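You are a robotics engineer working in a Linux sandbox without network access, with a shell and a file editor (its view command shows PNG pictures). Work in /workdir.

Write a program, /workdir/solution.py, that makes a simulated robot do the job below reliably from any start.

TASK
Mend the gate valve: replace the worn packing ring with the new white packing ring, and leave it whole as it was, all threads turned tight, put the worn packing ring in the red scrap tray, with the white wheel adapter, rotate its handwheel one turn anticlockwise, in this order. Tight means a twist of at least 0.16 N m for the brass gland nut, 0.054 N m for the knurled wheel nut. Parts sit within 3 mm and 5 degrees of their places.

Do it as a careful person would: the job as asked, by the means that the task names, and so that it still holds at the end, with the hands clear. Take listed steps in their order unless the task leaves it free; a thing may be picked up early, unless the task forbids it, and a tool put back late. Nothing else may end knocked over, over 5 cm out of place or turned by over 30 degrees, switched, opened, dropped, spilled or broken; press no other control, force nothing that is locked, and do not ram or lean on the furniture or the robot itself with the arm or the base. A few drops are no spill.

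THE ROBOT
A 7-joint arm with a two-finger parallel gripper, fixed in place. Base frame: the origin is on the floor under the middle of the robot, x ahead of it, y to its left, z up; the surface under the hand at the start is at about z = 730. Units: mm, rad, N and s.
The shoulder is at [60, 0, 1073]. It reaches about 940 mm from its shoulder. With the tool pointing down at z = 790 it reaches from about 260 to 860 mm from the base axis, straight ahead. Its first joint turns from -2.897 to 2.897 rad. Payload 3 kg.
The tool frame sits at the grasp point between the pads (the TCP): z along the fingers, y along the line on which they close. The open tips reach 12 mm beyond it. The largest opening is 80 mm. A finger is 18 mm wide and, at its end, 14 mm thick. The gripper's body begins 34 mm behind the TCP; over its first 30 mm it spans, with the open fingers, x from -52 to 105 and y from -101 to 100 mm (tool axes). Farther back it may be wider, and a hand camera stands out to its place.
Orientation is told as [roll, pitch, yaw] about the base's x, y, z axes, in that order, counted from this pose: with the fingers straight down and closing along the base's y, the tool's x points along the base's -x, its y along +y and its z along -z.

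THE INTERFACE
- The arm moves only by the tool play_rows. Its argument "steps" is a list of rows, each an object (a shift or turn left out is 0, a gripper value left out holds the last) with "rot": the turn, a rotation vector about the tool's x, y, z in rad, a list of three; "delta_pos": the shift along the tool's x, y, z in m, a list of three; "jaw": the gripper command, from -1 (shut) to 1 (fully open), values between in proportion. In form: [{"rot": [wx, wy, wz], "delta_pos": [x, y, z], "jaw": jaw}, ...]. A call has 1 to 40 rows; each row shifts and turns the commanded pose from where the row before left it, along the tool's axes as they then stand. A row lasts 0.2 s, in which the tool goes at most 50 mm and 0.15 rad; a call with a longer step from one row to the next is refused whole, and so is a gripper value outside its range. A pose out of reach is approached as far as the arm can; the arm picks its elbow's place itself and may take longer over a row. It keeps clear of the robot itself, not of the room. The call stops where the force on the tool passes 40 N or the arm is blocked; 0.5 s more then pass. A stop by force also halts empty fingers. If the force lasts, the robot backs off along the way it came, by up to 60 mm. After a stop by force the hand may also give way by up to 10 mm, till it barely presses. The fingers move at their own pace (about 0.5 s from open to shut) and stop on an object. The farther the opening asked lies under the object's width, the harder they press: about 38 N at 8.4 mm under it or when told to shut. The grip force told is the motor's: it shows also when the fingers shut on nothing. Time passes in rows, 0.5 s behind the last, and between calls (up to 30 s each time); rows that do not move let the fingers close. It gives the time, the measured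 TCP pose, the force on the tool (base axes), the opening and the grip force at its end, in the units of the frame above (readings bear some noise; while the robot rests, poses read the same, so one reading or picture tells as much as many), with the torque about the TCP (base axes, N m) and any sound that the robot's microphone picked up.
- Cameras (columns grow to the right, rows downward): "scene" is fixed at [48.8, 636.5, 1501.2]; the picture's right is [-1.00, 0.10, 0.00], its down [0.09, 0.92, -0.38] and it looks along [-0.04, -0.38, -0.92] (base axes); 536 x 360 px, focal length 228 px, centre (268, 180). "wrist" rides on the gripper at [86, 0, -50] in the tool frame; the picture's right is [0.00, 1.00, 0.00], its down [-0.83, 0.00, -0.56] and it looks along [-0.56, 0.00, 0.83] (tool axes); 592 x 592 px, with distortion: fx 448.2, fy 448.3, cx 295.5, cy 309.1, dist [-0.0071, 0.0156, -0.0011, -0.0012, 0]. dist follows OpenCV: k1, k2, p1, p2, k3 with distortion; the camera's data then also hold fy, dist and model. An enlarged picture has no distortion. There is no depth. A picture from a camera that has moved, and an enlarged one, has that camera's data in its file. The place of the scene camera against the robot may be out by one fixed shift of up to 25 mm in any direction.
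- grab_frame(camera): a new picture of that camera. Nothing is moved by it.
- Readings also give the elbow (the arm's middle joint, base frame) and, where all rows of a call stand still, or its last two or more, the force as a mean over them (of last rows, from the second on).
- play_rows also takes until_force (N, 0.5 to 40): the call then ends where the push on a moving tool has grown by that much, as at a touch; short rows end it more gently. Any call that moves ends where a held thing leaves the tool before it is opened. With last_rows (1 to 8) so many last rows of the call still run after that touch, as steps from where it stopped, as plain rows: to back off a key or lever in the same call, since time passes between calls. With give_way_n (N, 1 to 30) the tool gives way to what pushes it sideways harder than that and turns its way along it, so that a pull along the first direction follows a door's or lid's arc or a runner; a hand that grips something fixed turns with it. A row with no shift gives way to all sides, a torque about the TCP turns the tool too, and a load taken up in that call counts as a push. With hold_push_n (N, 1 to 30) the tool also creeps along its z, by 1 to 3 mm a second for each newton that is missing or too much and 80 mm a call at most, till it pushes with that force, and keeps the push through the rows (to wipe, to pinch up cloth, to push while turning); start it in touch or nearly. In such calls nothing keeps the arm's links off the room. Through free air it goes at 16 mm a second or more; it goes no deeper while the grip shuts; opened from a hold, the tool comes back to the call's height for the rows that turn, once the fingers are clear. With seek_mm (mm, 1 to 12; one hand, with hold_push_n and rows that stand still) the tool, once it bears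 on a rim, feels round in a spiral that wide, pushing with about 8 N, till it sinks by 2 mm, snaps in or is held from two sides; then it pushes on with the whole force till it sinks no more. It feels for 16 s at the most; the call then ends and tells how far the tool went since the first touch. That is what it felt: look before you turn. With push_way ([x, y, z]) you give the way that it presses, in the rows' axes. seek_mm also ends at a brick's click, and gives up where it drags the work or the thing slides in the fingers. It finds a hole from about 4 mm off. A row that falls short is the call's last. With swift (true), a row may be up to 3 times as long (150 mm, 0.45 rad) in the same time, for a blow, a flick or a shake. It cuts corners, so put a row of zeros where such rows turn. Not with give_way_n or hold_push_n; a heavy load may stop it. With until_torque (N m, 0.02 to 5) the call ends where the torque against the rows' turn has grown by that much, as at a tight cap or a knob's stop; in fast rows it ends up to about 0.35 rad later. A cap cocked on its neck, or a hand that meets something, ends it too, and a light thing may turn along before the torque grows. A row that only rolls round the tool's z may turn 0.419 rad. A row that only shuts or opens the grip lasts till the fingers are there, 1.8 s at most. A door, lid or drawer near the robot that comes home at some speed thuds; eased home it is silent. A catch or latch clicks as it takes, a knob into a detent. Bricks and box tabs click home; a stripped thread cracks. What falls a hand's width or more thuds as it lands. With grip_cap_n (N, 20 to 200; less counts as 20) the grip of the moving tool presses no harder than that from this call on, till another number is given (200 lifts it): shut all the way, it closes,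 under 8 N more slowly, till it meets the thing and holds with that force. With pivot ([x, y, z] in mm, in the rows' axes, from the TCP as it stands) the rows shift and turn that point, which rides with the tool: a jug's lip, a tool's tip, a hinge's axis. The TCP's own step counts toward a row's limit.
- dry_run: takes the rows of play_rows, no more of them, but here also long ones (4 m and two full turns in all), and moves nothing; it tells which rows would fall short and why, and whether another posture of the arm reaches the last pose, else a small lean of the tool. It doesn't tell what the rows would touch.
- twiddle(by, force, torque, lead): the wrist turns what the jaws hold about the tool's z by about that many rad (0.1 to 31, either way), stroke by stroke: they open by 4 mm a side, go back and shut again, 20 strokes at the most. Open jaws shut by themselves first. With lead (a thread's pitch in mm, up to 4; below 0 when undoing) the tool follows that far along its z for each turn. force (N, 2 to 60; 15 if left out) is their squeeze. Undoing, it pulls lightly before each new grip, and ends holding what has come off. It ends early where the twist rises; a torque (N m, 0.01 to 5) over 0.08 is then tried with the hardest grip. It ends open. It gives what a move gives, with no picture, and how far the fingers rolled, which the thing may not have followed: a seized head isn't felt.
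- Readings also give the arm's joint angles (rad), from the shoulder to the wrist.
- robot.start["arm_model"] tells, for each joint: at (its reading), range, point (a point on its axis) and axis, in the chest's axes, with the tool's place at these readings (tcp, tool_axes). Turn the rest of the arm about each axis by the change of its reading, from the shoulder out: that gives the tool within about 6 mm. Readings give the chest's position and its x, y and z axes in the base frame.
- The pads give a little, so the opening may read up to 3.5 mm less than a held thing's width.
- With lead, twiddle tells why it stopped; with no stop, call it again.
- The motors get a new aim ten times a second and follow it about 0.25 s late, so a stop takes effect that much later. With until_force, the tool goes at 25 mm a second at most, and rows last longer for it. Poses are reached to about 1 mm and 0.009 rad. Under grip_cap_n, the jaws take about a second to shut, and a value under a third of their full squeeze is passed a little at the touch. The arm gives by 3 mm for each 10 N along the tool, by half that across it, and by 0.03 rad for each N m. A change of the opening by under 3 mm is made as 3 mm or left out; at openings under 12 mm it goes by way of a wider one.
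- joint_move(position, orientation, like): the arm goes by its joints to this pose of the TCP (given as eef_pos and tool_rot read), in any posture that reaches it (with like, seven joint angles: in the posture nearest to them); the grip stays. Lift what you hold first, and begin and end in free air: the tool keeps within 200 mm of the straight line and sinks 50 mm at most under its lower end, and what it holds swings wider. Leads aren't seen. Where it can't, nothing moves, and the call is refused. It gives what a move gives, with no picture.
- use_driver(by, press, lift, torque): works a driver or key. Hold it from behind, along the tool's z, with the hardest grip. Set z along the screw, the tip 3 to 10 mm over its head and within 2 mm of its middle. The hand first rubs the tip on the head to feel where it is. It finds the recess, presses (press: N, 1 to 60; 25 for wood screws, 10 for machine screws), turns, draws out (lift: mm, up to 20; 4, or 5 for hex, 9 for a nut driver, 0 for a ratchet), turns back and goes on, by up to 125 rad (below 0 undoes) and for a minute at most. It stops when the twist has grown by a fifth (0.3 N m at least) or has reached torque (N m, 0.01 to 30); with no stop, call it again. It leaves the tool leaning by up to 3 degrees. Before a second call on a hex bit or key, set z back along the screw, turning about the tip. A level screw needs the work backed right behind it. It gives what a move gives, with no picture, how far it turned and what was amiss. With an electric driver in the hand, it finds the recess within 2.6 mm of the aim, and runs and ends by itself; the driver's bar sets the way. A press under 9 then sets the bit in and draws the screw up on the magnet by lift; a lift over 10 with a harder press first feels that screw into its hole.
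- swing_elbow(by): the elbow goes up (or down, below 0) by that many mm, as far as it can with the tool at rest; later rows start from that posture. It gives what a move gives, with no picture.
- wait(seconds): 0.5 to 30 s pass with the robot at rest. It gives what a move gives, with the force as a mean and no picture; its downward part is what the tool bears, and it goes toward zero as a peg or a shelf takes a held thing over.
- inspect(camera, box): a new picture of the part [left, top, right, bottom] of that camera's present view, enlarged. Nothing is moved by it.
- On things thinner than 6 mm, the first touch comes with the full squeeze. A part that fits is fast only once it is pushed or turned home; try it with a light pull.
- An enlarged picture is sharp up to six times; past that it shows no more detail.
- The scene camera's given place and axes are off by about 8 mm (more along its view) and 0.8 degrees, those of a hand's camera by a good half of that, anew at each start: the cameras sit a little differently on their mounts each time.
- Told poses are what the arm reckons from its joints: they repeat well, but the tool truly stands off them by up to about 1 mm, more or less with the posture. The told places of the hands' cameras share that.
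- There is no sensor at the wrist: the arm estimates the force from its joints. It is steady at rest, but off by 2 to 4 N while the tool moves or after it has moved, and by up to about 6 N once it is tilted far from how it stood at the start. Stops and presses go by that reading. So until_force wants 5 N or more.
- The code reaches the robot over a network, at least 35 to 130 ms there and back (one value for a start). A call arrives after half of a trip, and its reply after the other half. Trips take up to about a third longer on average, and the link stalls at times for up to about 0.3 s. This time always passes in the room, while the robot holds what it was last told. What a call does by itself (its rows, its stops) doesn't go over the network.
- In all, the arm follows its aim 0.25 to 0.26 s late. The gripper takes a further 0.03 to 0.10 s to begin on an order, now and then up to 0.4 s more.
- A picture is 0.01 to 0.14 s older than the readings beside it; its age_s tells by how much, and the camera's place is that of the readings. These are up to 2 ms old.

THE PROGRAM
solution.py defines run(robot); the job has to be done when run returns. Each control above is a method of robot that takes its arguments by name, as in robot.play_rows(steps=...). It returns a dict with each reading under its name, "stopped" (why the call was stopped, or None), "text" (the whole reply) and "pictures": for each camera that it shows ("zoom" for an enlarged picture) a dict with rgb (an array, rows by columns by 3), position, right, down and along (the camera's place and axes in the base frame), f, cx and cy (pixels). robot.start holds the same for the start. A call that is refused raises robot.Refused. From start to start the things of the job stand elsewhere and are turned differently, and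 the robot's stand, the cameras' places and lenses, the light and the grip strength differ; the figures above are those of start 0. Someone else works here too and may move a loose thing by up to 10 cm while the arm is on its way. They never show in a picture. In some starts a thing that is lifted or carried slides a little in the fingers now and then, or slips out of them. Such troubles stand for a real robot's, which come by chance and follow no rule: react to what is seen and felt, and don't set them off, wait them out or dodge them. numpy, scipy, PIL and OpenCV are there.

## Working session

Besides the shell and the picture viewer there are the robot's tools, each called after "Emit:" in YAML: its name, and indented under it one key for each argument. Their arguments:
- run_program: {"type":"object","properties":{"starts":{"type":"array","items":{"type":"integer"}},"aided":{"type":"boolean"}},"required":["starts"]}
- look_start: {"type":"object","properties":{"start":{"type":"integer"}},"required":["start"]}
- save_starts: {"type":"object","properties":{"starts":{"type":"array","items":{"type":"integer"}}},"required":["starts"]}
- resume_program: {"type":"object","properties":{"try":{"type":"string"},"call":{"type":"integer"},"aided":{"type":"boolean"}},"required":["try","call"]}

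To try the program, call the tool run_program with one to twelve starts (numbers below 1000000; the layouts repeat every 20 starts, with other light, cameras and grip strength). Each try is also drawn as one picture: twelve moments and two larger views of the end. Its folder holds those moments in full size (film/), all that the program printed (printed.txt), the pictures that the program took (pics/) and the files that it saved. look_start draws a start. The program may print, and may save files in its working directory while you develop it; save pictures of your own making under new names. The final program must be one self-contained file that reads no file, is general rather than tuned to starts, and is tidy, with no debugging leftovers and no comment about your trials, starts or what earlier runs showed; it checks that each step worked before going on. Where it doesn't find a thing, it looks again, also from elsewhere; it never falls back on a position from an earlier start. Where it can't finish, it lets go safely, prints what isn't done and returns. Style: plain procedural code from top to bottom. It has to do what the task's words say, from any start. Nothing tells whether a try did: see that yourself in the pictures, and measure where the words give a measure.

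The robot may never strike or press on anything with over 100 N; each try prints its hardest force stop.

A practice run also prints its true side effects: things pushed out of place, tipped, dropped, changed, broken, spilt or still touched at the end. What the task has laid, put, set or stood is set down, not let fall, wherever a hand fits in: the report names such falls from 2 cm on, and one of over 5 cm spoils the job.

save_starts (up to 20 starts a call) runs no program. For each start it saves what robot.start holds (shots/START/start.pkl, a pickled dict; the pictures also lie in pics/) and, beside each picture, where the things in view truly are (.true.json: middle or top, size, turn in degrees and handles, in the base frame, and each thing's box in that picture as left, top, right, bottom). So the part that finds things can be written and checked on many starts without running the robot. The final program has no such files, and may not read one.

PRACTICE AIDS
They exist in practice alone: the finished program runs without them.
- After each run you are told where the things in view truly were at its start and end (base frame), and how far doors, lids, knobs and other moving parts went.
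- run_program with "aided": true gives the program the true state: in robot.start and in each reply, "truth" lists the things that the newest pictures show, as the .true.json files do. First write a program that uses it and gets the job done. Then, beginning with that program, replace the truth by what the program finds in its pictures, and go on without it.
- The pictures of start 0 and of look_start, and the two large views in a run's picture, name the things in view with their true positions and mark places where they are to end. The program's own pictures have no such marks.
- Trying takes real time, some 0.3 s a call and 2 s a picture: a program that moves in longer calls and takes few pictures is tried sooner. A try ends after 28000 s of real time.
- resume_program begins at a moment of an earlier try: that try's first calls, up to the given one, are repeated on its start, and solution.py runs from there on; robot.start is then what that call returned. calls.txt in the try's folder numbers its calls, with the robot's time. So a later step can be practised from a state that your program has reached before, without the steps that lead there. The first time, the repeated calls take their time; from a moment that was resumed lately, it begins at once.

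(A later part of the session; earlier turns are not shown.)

```bash
cd /workdir; cat tmp/lib0.py; cat tmp/geo.py; cat tmp/g1.py; cat solution.py | tail -80
```

```text
import numpy as np, cv2, pickle
from scipy.spatial.transform import Rotation as Rot
R0=np.diag([-1.,1.,-1.])
def rot_of(rpy): return Rot.from_euler('xyz',rpy).as_matrix()@R0
def down(yaw,pitch=0.,roll=0.): return rot_of([roll,pitch,yaw])
S={}
def note(r):
    S['r']=r; S['p']=np.array(r['eef_pos'],float); S['R']=rot_of(r['tool_rot']); return r
def rows_to(p0,Ra,p1,Rb,step=40.,turn=0.13,jaw=None):
    rv=Rot.from_matrix(Ra.T@Rb).as_rotvec()
    n=max(1,int(np.ceil(max(np.linalg.norm(p1-p0)/step,np.linalg.norm(rv)/turn))))
    rows=[];R=Ra.copy()
    for i in range(n):
        row={'delta_pos':(R.T@(p1-p0)/n/1000).tolist(),'rot':(rv/n).tolist()}
        if jaw is not None: row['jaw']=jaw
        rows.append(row); R=R@Rot.from_rotvec(rv/n).as_matrix()
    return rows
def move(robot,p,R=None,step=40.,jaw=None,**kw):
    R=S['R'] if R is None else R
    rows=rows_to(S['p'],S['R'],np.array(p,float),R,step,jaw=jaw)
    while rows:
        r=note(robot.play_rows(steps=rows[:40],**kw)); rows=rows[40:]
        if r['stopped']: print('stopped',r['stopped']); break
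    return r
def show(tag,r):
    print('--',tag); print(r['text'])
def brief(tag,r):
    print(tag,'t',r['time'],'p',r['eef_pos'],'rot',r['tool_rot'],'F',r['contact_force'],'T',r['ft_torque'],'w',r['width'],'g',r['grip_force'],'stop',r['stopped'])
def truth(r,names=None):
    for t in r.get('truth',[]):
        if names is None or any(n in t['name'] for n in names):
            print('     T',{k:v for k,v in t.items() if k not in('box',)})
def jaw(w): return float(np.clip(w/40.-1,-1,1))
def grip(robot,w,**kw):
    return note(robot.play_rows(steps=[{'jaw':jaw(w)}],**kw))
def snap(robot,box=None):
    r=robot.grab_frame(camera='wrist') if box is None else robot.inspect(camera='wrist',box=box)
    return r
def extra(tag,r):
    brief(tag,r)
    print('     ',{k:v for k,v in r.items() if k not in('text','time','eef_pos','tool_rot','contact_force','ft_torque','width','grip_force','elbow','chest position','chest axes','truth','pictures','stopped','arm_model')})
def yaw_now(): return S['r']['tool_rot'][2]
def turn_to(robot,yaw,p=None,**kw):
    j7=S['r']['joint angles'][6]
    d=(yaw-yaw_now()+np.pi)%(2*np.pi)-np.pi
    d=min((d-2*np.pi,d,d+2*np.pi),key=lambda a:abs(j7-a+0.785) if abs(j7-a+0.785)>2.7 else abs(a)*1e-3)
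    n=int(np.ceil(abs(d)/0.4))
    if n: note(robot.play_rows(steps=[{'rot':[0,0,-d/n]}]*n))
    return move(robot,S['p'] if p is None else p,down(yaw),**kw)
def proj(cam,P):
    d=np.asarray(P,float)-cam['position']; z=d@cam['along']
    return np.array([cam['cx']+cam['f']*(d@cam['right'])/z, cam['cy']+cam['f']*(d@cam['down'])/z])
CP=np.array([86,0,-50.]);CR=np.array([[0,1,0],[-0.827,0,-0.562],[-0.562,0,0.827]])
def zoom_at(robot,P,mm):
    q=CR@(S['R'].T@(np.asarray(P,float)-S['p'])-CP); u=295.5+448.2*q[0]/q[2]; v=309.1+448.2*q[1]/q[2]; h=max(448.2*mm/q[2]/2,20)
    u=np.clip(u,h,592-h); v=np.clip(v,h,592-h)
    return snap(robot,[int(u-h),int(v-h),int(u-h)+int(2*h),int(v-h)+int(2*h)])
def set_down(robot,xy,z,w):
    r=move(robot,[*xy,S['p'][2]]); r=move(robot,[*xy,z+6]); 
    r=move(robot,[*xy,z-3],step=1.0,until_force=5); extra('touch',r)
    r=grip(robot,w); r=move(robot,[*xy,z+50]); 
def fine(robot,p,R,n=3,**kw):
    r=move(robot,p,R,**kw)
    for i in range(n):
        if np.linalg.norm(S['p']-p)<0.35: break
        r=move(robot,p,R)
    return r
def pick(robot,xy,z,w,yaw=0,cap=20):
    move(robot,[*S['p'][:2],920]); turn_to(robot,yaw,[*xy,920],jaw=jaw(w)); move(robot,[*xy,z+25]); r=fine(robot,np.array([*xy,z]),down(yaw),step=8); brief('at',r)
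    r=grip(robot,0,grip_cap_n=cap); brief('g',r); move(robot,[*xy,z+20],step=6); r=move(robot,[*xy,920])
import numpy as np, cv2, json, glob, time
from scipy.spatial.transform import Rotation
from scipy.optimize import least_squares
TAU=2*np.pi
np.set_printoptions(precision=2,suppress=True,linewidth=200)
exec(open('src/20_vision.py').read())
a=np.radians(34.2); CR=np.c_[[0,1,0],[-np.cos(a),0,-np.sin(a)],[-np.sin(a),0,np.cos(a)]]
M3=np.r_[CR.T@[-6.4,1.75,-1.15],np.array([-0.76,-0.05,-0.11])/100]
def load(run,name,mount=M3):
    f=glob.glob(f'runs/{run}_*/pics/{name}_*.png')[0]; c=json.load(open(f[:-3]+'json')); rgb=cv2.imread(f)[...,::-1].copy()
    if 'dist' in c: rgb=cv2.undistort(rgb,np.array([[c['f'],0,c['cx']],[0,c['fy'],c['cy']],[0,0,1]]),np.array(c['dist']))
    R=np.c_[c['right'],c['down'],c['along']]; u,_,v=np.linalg.svd(R); R=u@v
    return dict(at=np.array(c['position'])+R@mount[:3]-[.43,.95,.2],axes=R@Rotation.from_rotvec(mount[3:]).as_matrix(),f=c['f'],centre=np.array([c['cx'],c['cy']]),rgb=rgb)
def Rz(d): return Rotation.from_euler('z',d,degrees=True).as_matrix()
def overlay(view,outline,o,R,size=450,pad=1.15):
    p,n,seen=draw(view,outline,o[None],R[None]); p=p[:,0].T[seen[0]]; c=(p.max(0)+p.min(0))/2; h=(p.max(0)-p.min(0)).max()/2*pad; k=size/2/h
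    im=cv2.warpAffine(view['rgb'][...,::-1],np.array([[k,0,size/2-k*c[0]],[0,k,size/2-k*c[1]]]),(size,size),flags=cv2.INTER_CUBIC)
    for u in (p-c)*k+size/2: cv2.circle(im,tuple(np.round(u*16).astype(int)),14,(0,255,0),-1,cv2.LINE_AA,4)
    return im
def tiles(T,cols,out='tmp/a.png'):
    T=T+[np.zeros_like(T[0])]*(-len(T)%cols); cv2.imwrite(out,np.vstack([np.hstack(T[i:i+cols]) for i in range(0,len(T),cols)]))
def fitshape(make,g0,obs,grain=.13,reaches=(.4,.3,.25,.2),fixed=()):
    """obs: (view, origin, axes, span)"""
    g=np.array(g0,float); P=[match(v,make(g),o,sp,R,grain)[:2] for v,o,R,sp in obs]; fr=[np.array(o[3])>0 for o in obs]
    for reach in reaches:
        E=[edge_points(o[0],make(g),*p,max(1.5,reach*o[0]['f']/np.linalg.norm(o[0]['at']-p[0]))) for o,p in zip(obs,P)]
        def poses(x): return [placed(*p,x[6*i:6*i+6]*f*[1,1,1,.1,.1,.1]) for i,(p,f) in enumerate(zip(P,fr))]
        w=np.ones(len(g))*.3; w[list(fixed)]=1000
        def res(x): 
            m=make(g+x[:len(g)]); return np.concatenate([misses(o[0],m[e[1]],*p,e[0]) for o,p,e in zip(obs,poses(x[len(g):]),E)]+[x[:len(g)]*w,x[len(g):]*.2])
        x=least_squares(res,np.zeros(len(g)+6*len(obs)),loss='soft_l1',f_scale=.6).x; P=poses(x[len(g):]); g=g+x[:len(g)]
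    print('shape',g)
    for o,p in zip(obs,P): print('   ',p[0],Rotation.from_matrix(p[1]).as_euler('xyz',degrees=True),agreement(o[0],edge_field(o[0],max(.9,grain*o[0]['f']/np.linalg.norm(o[0]['at']-p[0]))),make(g),p[0][None],p[1][None]))
    return [overlay(o[0],make(g),*p) for o,p in zip(obs,P)]
exec(open('tmp/geo.py').read())
I=np.eye(3); T=[]; tab=[3,3,0,0,0,0]; hand=[3,3,3,0,.1,0]
t=time.time()
T+=fitshape(lambda g:ring_outline(*g),[7.8,4.6,7,.5,.7],[(load('008','100'),[540,-120,737],I,tab),(load('008','093'),[445,-20,896],I,hand),(load('009','157'),[445,-20,888],I,hand)])
T+=fitshape(lambda g:ring_outline(*g),[7.5,4.6,8,.5,.7],[(load('003','025'),[465,250,752],I,tab),(load('003','028'),[465,250,752],I,tab),(load('009','137'),[445,-20,889],I,hand),(load('008','114'),[445,-20,890],I,hand)])
def gland(g):
    h=regular(6,g[0],0)
    return np.vstack([polygon(h,0,10),polygon(h,-g[1],8,True),circle(g[2],0,40)]+[line([*c,0],[*c,-g[1]],8,(*c,0)) for c in h])
T+=fitshape(gland,[24,26.5,4.6],[(load('008','076') if glob.glob('runs/008*/pics/076*') else load('008',sorted(glob.glob('runs/008*/pics/*zoom.png'))[-13].split('/')[-1][:3]),[541,-60,756.5],I,[3,3,0,0,0,.2]),(load('009','174'),[446,-20,905],I,[3,3,3,0,.1,.1])])
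print(time.time()-t); tiles(T,3)
    for i in range(n):
        row={'delta_pos':(R.T@(p1-p0)/n/1000).tolist(),'rot':(rv/n).tolist()}
        if jaw is not None: row['jaw']=jaw
        rows.append(row); R=R@Rot.from_rotvec(rv/n).as_matrix()
    return rows
def move(robot,p,R=None,step=40.,jaw=None,**kw):
    R=S['R'] if R is None else R
    rows=rows_to(S['p'],S['R'],np.array(p,float),R,step,jaw=jaw)
    while rows:
        r=note(robot.play_rows(steps=rows[:40],**kw)); rows=rows[40:]
        if r['stopped']: print('stopped',r['stopped']); break
    return r
def show(tag,r):
    print('--',tag); print(r['text'])
def brief(tag,r):
    print(tag,'t',r['time'],'p',r['eef_pos'],'rot',r['tool_rot'],'F',r['contact_force'],'T',r['ft_torque'],'w',r['width'],'g',r['grip_force'],'stop',r['stopped'])
def truth(r,names=None):
    for t in r.get('truth',[]):
        if names is None or any(n in t['name'] for n in names):
            print('     T',{k:v for k,v in t.items() if k not in('box',)})
def jaw(w): return float(np.clip(w/40.-1,-1,1))
def grip(robot,w,**kw):
    return note(robot.play_rows(steps=[{'jaw':jaw(w)}],**kw))
def snap(robot,box=None):
    r=robot.grab_frame(camera='wrist') if box is None else robot.inspect(camera='wrist',box=box)
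    return r
def extra(tag,r):
    brief(tag,r)
    print('     ',{k:v for k,v in r.items() if k not in('text','time','eef_pos','tool_rot','contact_force','ft_torque','width','grip_force','elbow','chest position','chest axes','truth','pictures','stopped','arm_model')})
def yaw_now(): return S['r']['tool_rot'][2]
def turn_to(robot,yaw,p=None,**kw):
    j7=S['r']['joint angles'][6]
    d=(yaw-yaw_now()+np.pi)%(2*np.pi)-np.pi
    d=min((d-2*np.pi,d,d+2*np.pi),key=lambda a:abs(j7-a+0.785) if abs(j7-a+0.785)>2.7 else abs(a)*1e-3)
    n=int(np.ceil(abs(d)/0.4))
    if n: note(robot.play_rows(steps=[{'rot':[0,0,-d/n]}]*n))
    return move(robot,S['p'] if p is None else p,down(yaw),**kw)
def proj(cam,P):
    d=np.asarray(P,float)-cam['position']; z=d@cam['along']
    return np.array([cam['cx']+cam['f']*(d@cam['right'])/z, cam['cy']+cam['f']*(d@cam['down'])/z])
CP=np.array([86,0,-50.]);CR=np.array([[0,1,0],[-0.827,0,-0.562],[-0.562,0,0.827]])
def zoom_at(robot,P,mm):
    q=CR@(S['R'].T@(np.asarray(P,float)-S['p'])-CP); u=295.5+448.2*q[0]/q[2]; v=309.1+448.2*q[1]/q[2]; h=max(448.2*mm/q[2]/2,20)
    u=np.clip(u,h,592-h); v=np.clip(v,h,592-h)
    return snap(robot,[int(u-h),int(v-h),int(u-h)+int(2*h),int(v-h)+int(2*h)])
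def set_down(robot,xy,z,w):
    r=move(robot,[*xy,S['p'][2]]); r=move(robot,[*xy,z+6]); 
    r=move(robot,[*xy,z-3],step=1.0,until_force=5); extra('touch',r)
    r=grip(robot,w); r=move(robot,[*xy,z+50]); 
def fine(robot,p,R,n=3,**kw):
    r=move(robot,p,R,**kw)
    for i in range(n):
        if np.linalg.norm(S['p']-p)<0.35: break
        r=move(robot,p,R)
    return r
def pick(robot,xy,z,w,yaw=0,cap=20):
    move(robot,[*S['p'][:2],920]); turn_to(robot,yaw,[*xy,920],jaw=jaw(w)); move(robot,[*xy,z+25]); r=fine(robot,np.array([*xy,z]),down(yaw),step=8); brief('at',r)
    r=grip(robot,0,grip_cap_n=cap); brief('g',r); move(robot,[*xy,z+20],step=6); r=move(robot,[*xy,920])
def run(robot):
    note(robot.start)
    V=[t for t in robot.start['truth'] if 'handwheel' in t['name']][0]; V=np.array(V['centre'][:2]); b=np.arctan2(V[1],V[0]-60)
    log=[]
    def pic(tag,P=None,mm=0):
        r=zoom_at(robot,P,mm) if P is not None else snap(robot)
        log.append((tag,{k:v for k,v in S['r'].items() if k not in('pictures','truth')},list(r['pictures'].values())[0],V))
    move(robot,[*V,1000],down(b)); pic('wide'); 
    for w in (80,40,0):
        grip(robot,w); pic('w%d'%w)
    r=snap(robot,[196,400,396,592]); log.append(('fing',S['r'],r['pictures']['zoom'],V))
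    grip(robot,80)
    for dy,z,off,pitch in [(0,1000,(0,0),0),(0,940,(0,0),0),(0,895,(0,0),0),(1.57,895,(0,0),0),(1.57,960,(30,0),0),(2.8,960,(0,0),0),(2.8,895,(0,0),0),(0,895,(0,0),0),(-1.57,895,(0,0),0),(-1.57,960,(0,40),0),(0,940,(0,-50),0),(0,920,(60,0),0),(0,920,(0,0),0.3),(0,910,(0,0),-0.3),(0,895,(0,0),0)]:
        turn_to(robot,b+dy,[*(V+off),z]); 
        if pitch: move(robot,[*(V+off),z],down(b+dy,pitch))
        pic('nut',[*V,868],45)
    pickle.dump(log,open('log.pkl','wb'))
    P0=S['p'].copy(); print('rest',S['r']['eef_pos'],S['r']['tool_rot'],S['r']['joint angles'])
    cum=np.zeros(3)
    for d,n in [((0,0,-20),5),((0,0,20),5),((0,0,-20),20),((0,0,20),20),((0,0,0),3),((.3,0,0),1),((.3,0,0),1),((.3,0,0),1),((-.3,0,0),1),((-.3,0,0),1),((-.3,0,0),1),((0,.3,0),1),((0,.3,0),1),((0,.3,0),1),((0,-.3,0),1),((0,-.3,0),1),((0,-.3,0),1),((0,0,-.3),1),((0,0,-.3),1),((0,0,.3),1),((0,0,.3),1),((0,0,-100),3),((0,0,100),3),((0,0,0),5),((0,0,0),10)]:
        R=S['R']; r=note(robot.play_rows(steps=[{'delta_pos':(np.array(d)/n/1000).tolist()}]*n)); cum+=d
        print(d,n,np.round(down(b).T@(S['p']-P0)-cum,1),np.round(Rot.from_matrix(down(b).T@S['R']).as_rotvec(),3))
```

View /workdir/start0/pics/000_scene.png

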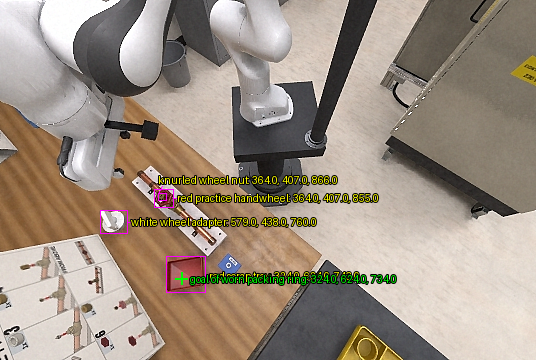

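View /workdir/tmp/S.png

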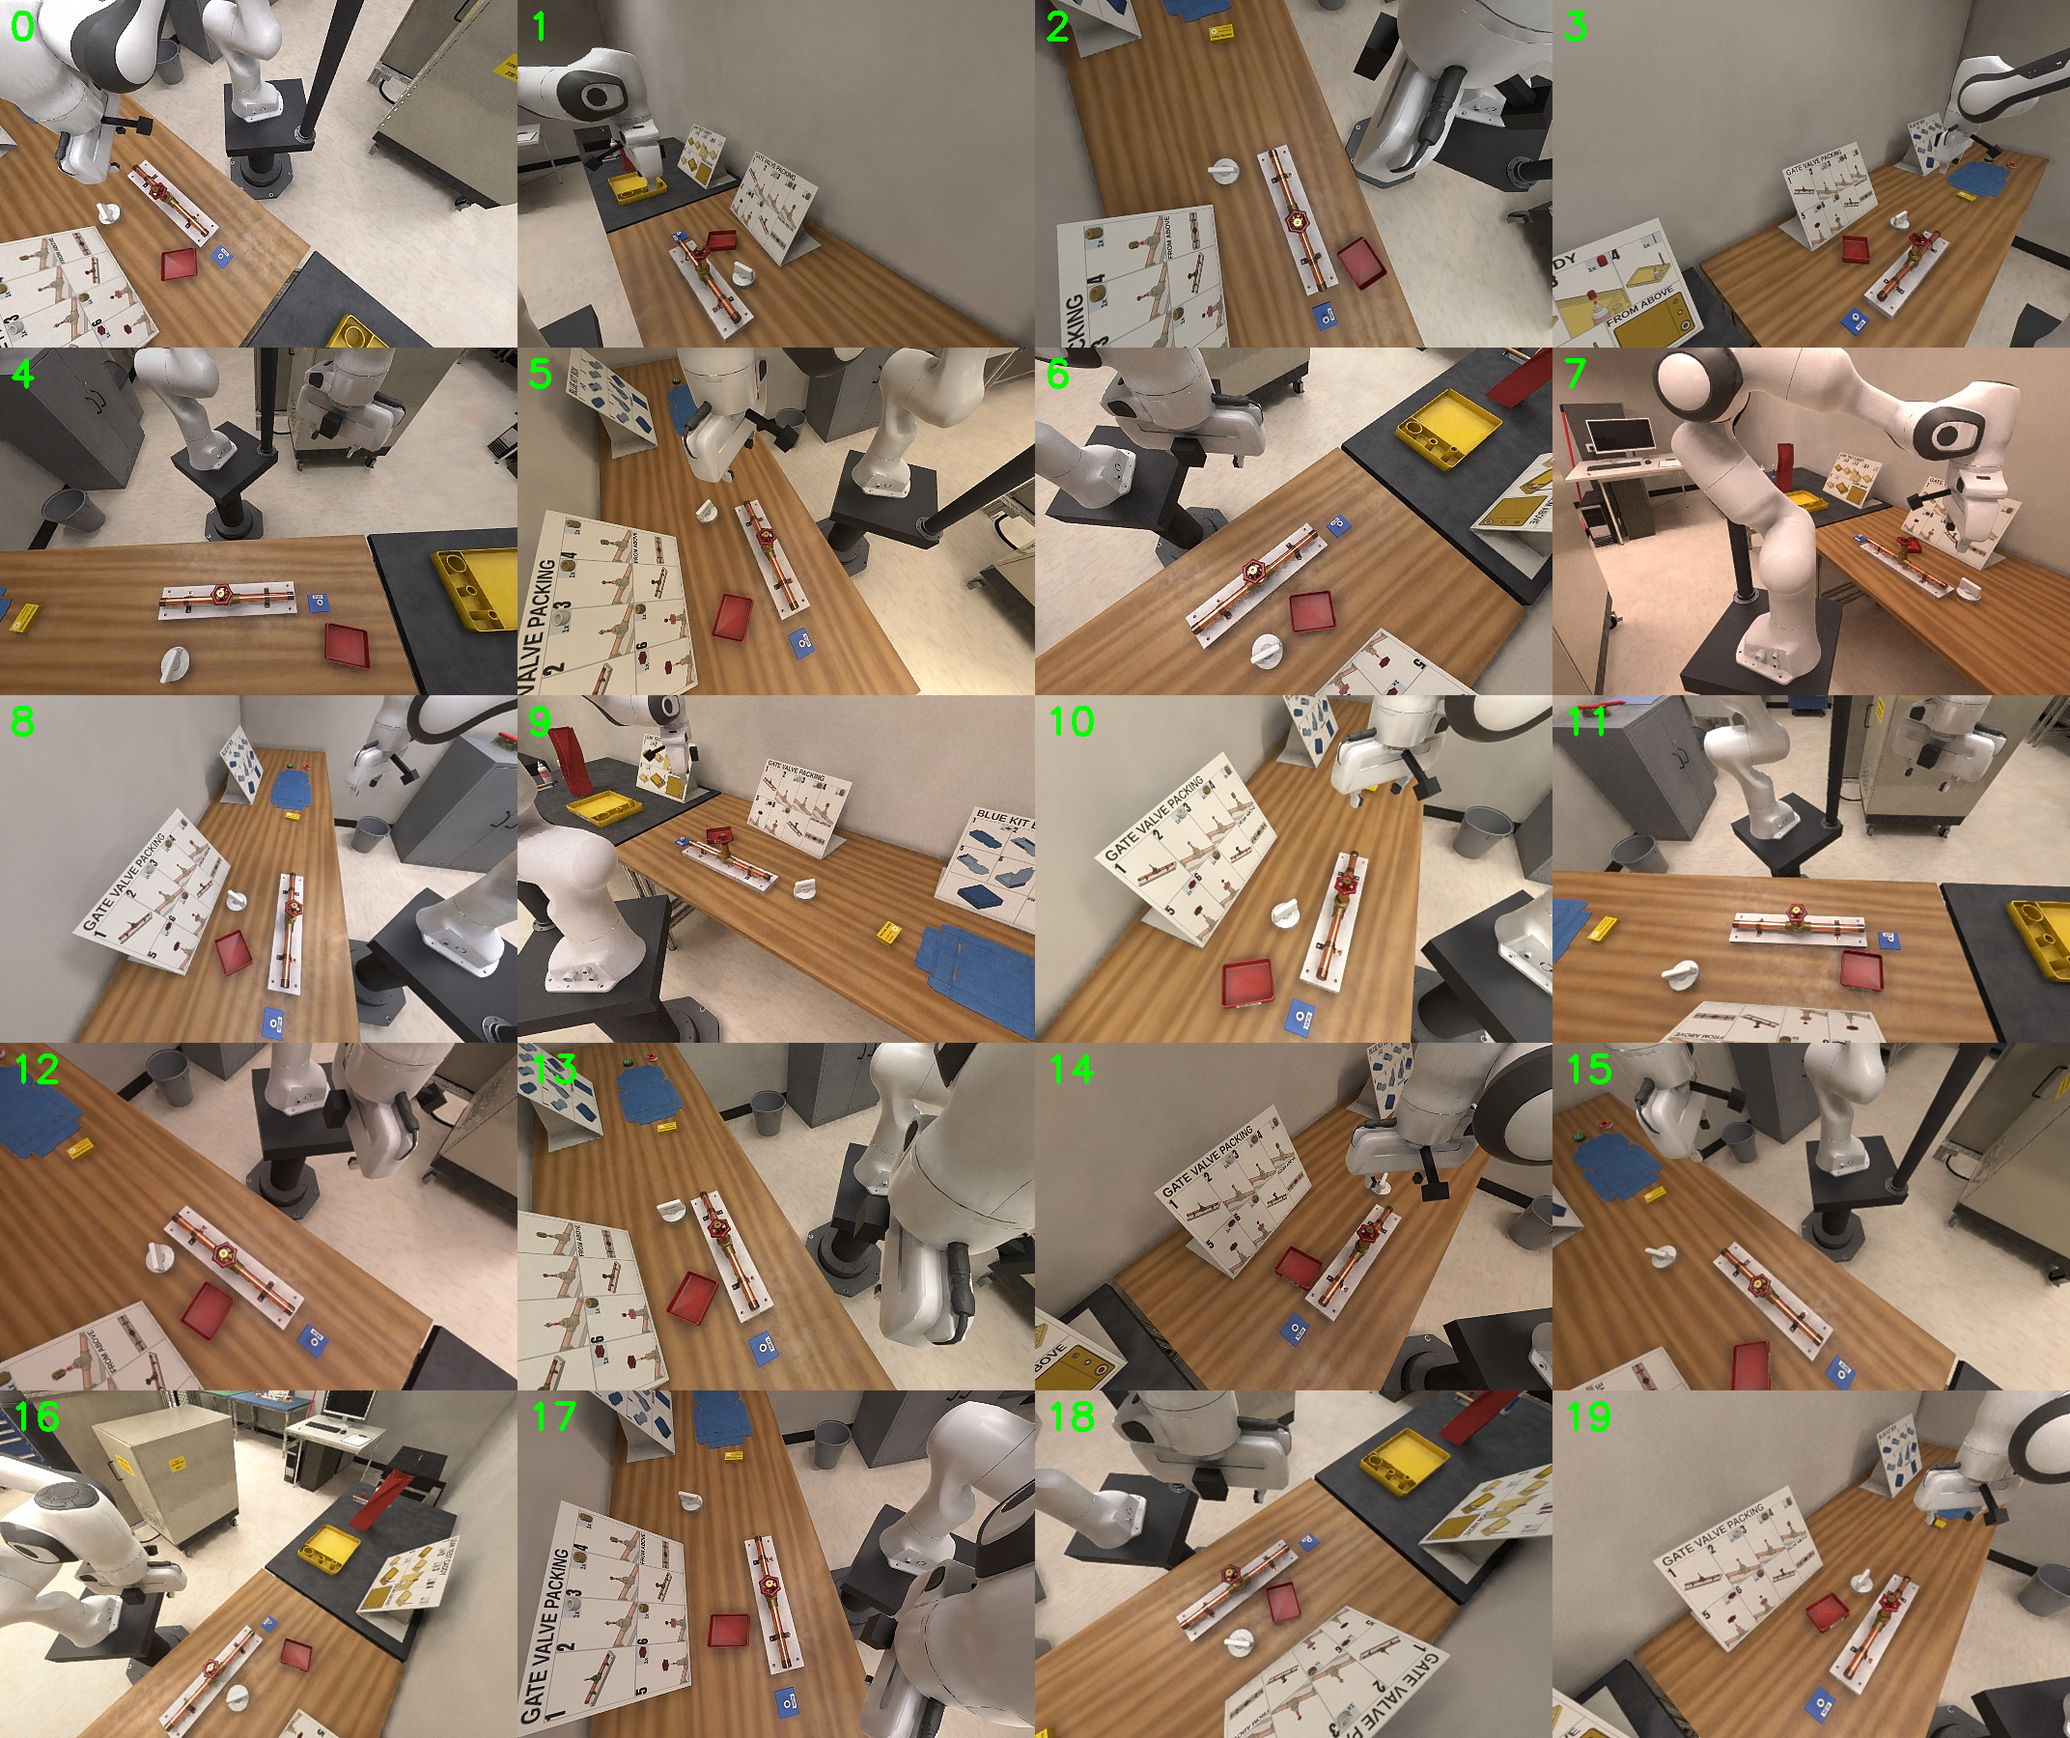

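View /workdir/tmp/W.png

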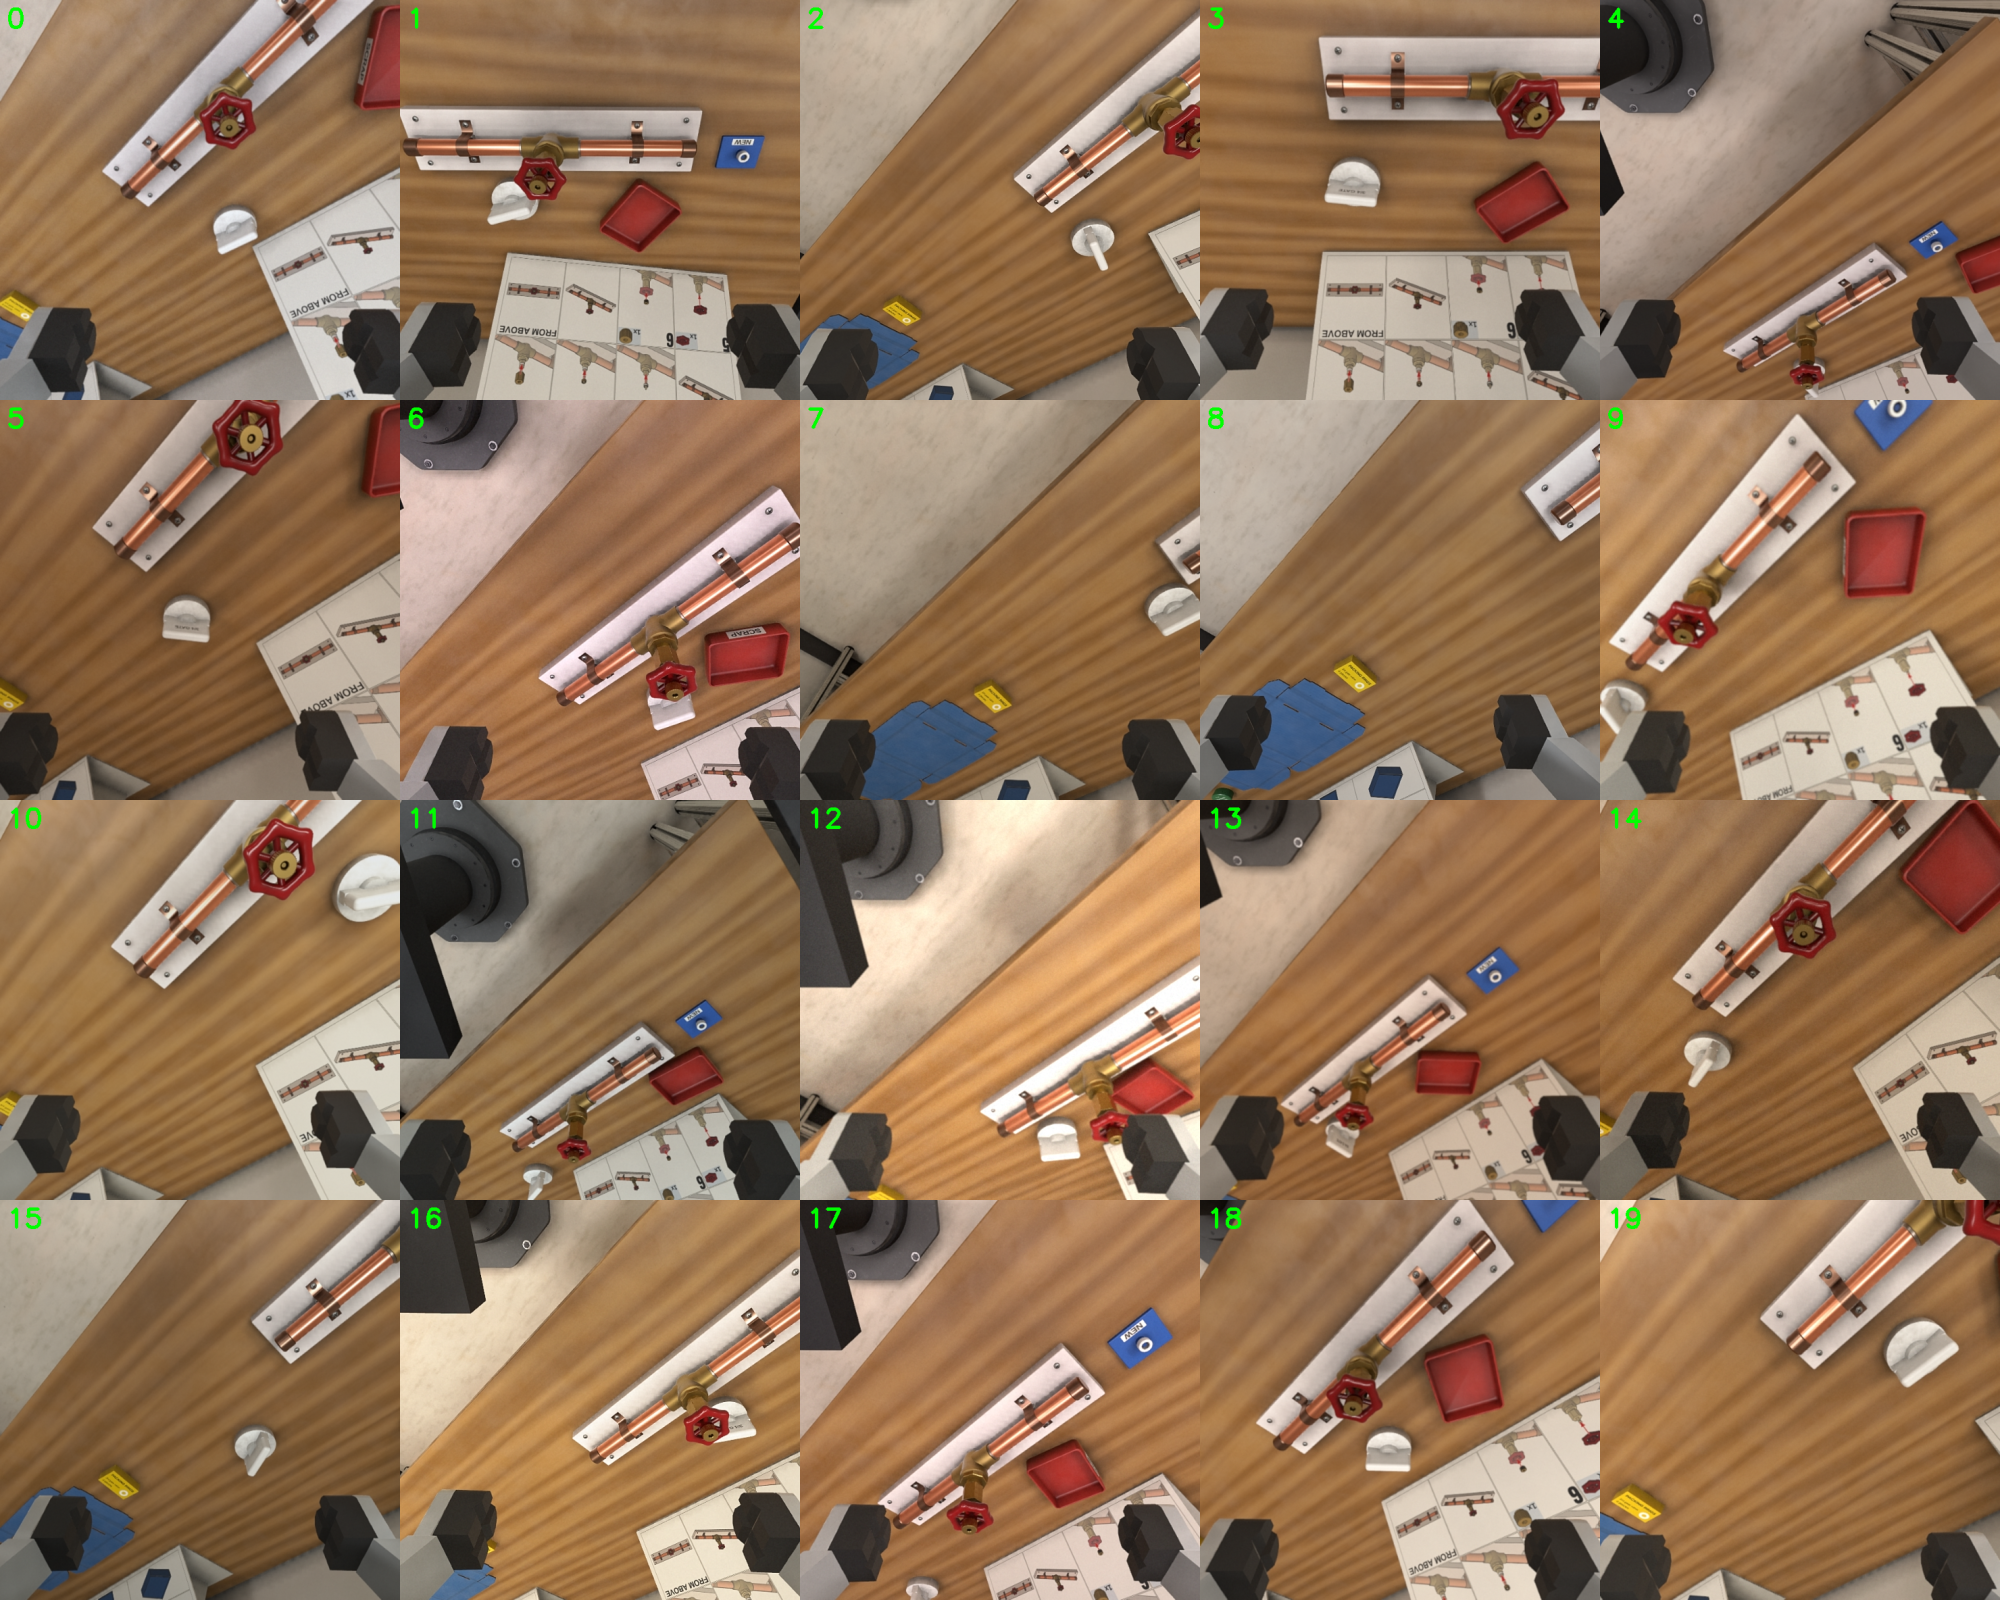

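```bash
cd /workdir; cat tmp/vis0.py tmp/cal2.py; cat tmp/mont.py; cat shots/3/*/*wrist*.true.json 2>/dev/null | head -50; ls shots/3 shots/3/*
```

```text
import numpy as np, cv2, pickle, json
from scipy.spatial.transform import Rotation as Rot
from scipy.optimize import least_squares
from scipy.ndimage import map_coordinates
R0=np.diag([-1.,1.,-1.])
def mkcam(c,mount=np.zeros(6)):
    R=np.c_[c['right'],c['down'],c['along']]; u,_,v=np.linalg.svd(R); R=u@v
    return dict(pos=np.array(c['position'])+R@mount[:3],R=R@Rot.from_rotvec(mount[3:6]).as_matrix(),f=c['f'],c=np.array([c['cx'],c['cy']]),rgb=c['rgb'])
def project(cam,P):
    q=(P-cam['pos'])@cam['R']; return q[...,:2]/q[...,2:]*cam['f']+cam['c']
def circle(r,z,n=48,a0=0,a1=2*np.pi):
    a=a0+(np.arange(n)+.5)/n*(a1-a0)
    return np.c_[r*np.cos(a),r*np.sin(a),np.full(n,z),-np.sin(a),np.cos(a),np.zeros(n)]
def field(rgb,sigma,floor=1.0):
    g=cv2.GaussianBlur(np.sqrt(rgb.astype(np.float32)+10)*16,(0,0),sigma)
    gx=cv2.Sobel(g,cv2.CV_32F,1,0)/8*sigma; gy=cv2.Sobel(g,cv2.CV_32F,0,1)/8*sigma
    xx,yy,xy=(gx*gx).mean(2),(gy*gy).mean(2),(gx*gy).mean(2)
    m=xx+yy+floor**2
    return np.dstack([(xx-yy)/m,2*xy/m])
def edges(cam,P,T,reach,sigma=1.0):
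    uv=project(cam,P); t=project(cam,P+.01*T)-uv; t/=np.linalg.norm(t,axis=1,keepdims=True); n=np.c_[t[:,1],-t[:,0]]
    g=cv2.GaussianBlur(cam['rgb'].astype(np.float32),(0,0),sigma)
    s=np.arange(-reach-1,reach+1.01,.25); q=(uv[:,None]+s[None,:,None]*n[:,None]).astype(np.float32)
    prof=sum(cv2.remap(g,(q+k*t[:,None].astype(np.float32)),None,cv2.INTER_CUBIC) for k in(-2,-1,0,1,2))/5
    d=np.linalg.norm(prof[:,4:]-prof[:,:-4],axis=2); s=s[2:-2]
    k=d.argmax(1); ok=(k>0)&(k<len(s)-1); k=np.clip(k,1,len(s)-2); i=np.arange(len(k))
    a,b,c=d[i,k-1],d[i,k],d[i,k+1]; off=s[k]+.25*np.clip(.5*(a-c)/(a-2*b+c-1e-6),-1,1)
    return uv+off[:,None]*n,n,ok&(b>1.5),b
import sys; sys.path.insert(0,'tmp')
from vis0 import *
np.set_printoptions(precision=2,suppress=True,linewidth=200)
O=pickle.load(open('tmp/obs.pkl','rb'))
a=np.radians(34.2); CR=np.c_[[0,1,0],[-np.cos(a),0,-np.sin(a)],[-np.sin(a),0,np.cos(a)]]
for s,obs in O.items():
  for mode in('cam','eef','camf','cam_notilt'):
    ob=obs if mode!='cam_notilt' else obs[:12]+obs[14:]
    def res(x,full=False):
        o=[]
        for r,c,uv,d,V in ob:
            c=dict(c)
            if mode=='eef':
                Rt=np.c_[c['right'],c['down'],c['along']]@CR.T; c['position']=np.array(r['eef_pos'])+Rt@[86,0,-49.8]
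            cam=mkcam(c,np.r_[x[:3],x[3:6]/100]); P=np.r_[V,873]+x[6:9]; D=np.linalg.norm(P-cam['pos'])
            if mode=='camf':
                cam['f']*=1+x[10]/100
            o.append(np.r_[(project(cam,P)-uv)*D/cam['f'],(D-d*(1+x[9]/100))*0.2])
        o=np.array(o)
        return o if full else np.r_[o.ravel(),x[:3]/50,x[3:6]/10,x[9:]/20]
    x=least_squares(res,np.zeros(11),loss='soft_l1',f_scale=.3).x; o=res(x,1)
    print(s,mode,'dt(tool)',CR@x[:3],'dr',x[3:6],'V',x[6:9],'scale,f',x[9:],'rms',o.std(0))
    if mode=='cam': print(o[:,:2].T)
import sys,cv2,numpy as np,os
# usage: mont.py out cols size files...
out,cols,size=sys.argv[1],int(sys.argv[2]),int(sys.argv[3]); ims=[]
for f in sys.argv[4:]:
    a=cv2.imread(f); s=size/max(a.shape[:2]); a=cv2.resize(a,None,fx=s,fy=s,interpolation=cv2.INTER_AREA if s<1 else cv2.INTER_CUBIC)
    b=np.zeros((size,size,3),np.uint8); b[:a.shape[0],:a.shape[1]]=a[:size,:size]
    p=f.split('/'); cv2.putText(b,(p[1] if len(p)>2 else '')+' '+os.path.basename(f)[:-4],(4,14),0,0.45,(0,255,0),1); ims.append(b)
while len(ims)%cols: ims.append(np.zeros_like(ims[0]))
cv2.imwrite(out,np.vstack([np.hstack(ims[i:i+cols]) for i in range(0,len(ims),cols)]))
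{"time_s": 0.0, "things": [{"name": "white packing ring", "centre": [465.0, 250.0, 748.0], "size": [15.0, 15.0, 8.0], "yaw": -90.0, "tilt": 0, "foot_top_z": [744.0, 752.0]}, {"name": "brass gland nut", "centre": [445.0, -20.0, 824.0], "size": [24.0, 28.0, 26.0], "yaw": -90.0, "tilt": 0, "foot_top_z": [811.0, 837.0], "box": [445, 123, 499, 175]}, {"name": "red practice handwheel", "centre": [445.0, -20.0, 855.0], "size": [58.0, 52.0, 10.0], "yaw": -90.0, "tilt": 0, "foot_top_z": [850.0, 861.0], "box": [438, 115, 541, 207]}, {"name": "knurled wheel nut", "centre": [445.0, -20.0, 866.0], "size": [18.0, 17.0, 14.0], "yaw": -90.0, "tilt": 0, "foot_top_z": [859.0, 873.0], "box": [477, 151, 516, 188]}, {"name": "red scrap tray", "top": [617.0, 48.0, 734.0], "size": [104.0, 84.0], "yaw": 130.0}, {"name": "white wheel adapter", "centre": [583.0, -197.0, 760.0], "size": [72.0, 72.0, 60.0], "yaw": -97.0, "tilt": 0, "foot_top_z": [730.0, 790.0], "box": [184, 232, 267, 307]}, {"name": "brass valve stem", "centre": [445.0, -20.0, 839.0], "moves": "turns", "axis": [0.0, 0.0, 1.0], "pivot": [445.0, -20.0, 850.0], "now": -0.0, "shut_open": [0.0, 1440.0], "box": [470, 147, 501, 175]}, {"name": "red scrap tray", "centre": [617.0, 48.0, 743.0], "size": [110.0, 90.0, 26.0], "yaw": 130.0, "tilt": 0, "foot_top_z": [730.0, 756.0], "box": [404, 239, 547, 360]}, {"name": "leaflet", "centre": [816.0, -53.0, 863.0], "size": [420.0, 193.0, 265.0], "yaw": -90.0, "tilt": 0, "foot_top_z": [730.0, 995.0], "box": [153, 371, 592, 618]}]}shots/3/start.pkl

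shots/3:
pics
start.pkl

shots/3/pics:
000_scene.json
000_scene.png
000_scene.true.json
000_wrist.json
000_wrist.png
000_wrist.true.json
```

```bash
cd /workdir; f(){ ls runs/$1_*/pics/$2_*.png | head -1; }; python3 tmp/mont.py tmp/a.png 4 480 $(f 006 050) $(f 006 021) $(f 006 031) $(f 003 014) $(f 006 041) $(f 010 215) $(f 006 028) $(f 003 033) $(f 003 036) $(f 011 252) $(f 011 255) $(f 006 053) $(f 006 056) $(f 008 084) $(f 009 121) $(f 004 004)
```

```text
(no output)
```

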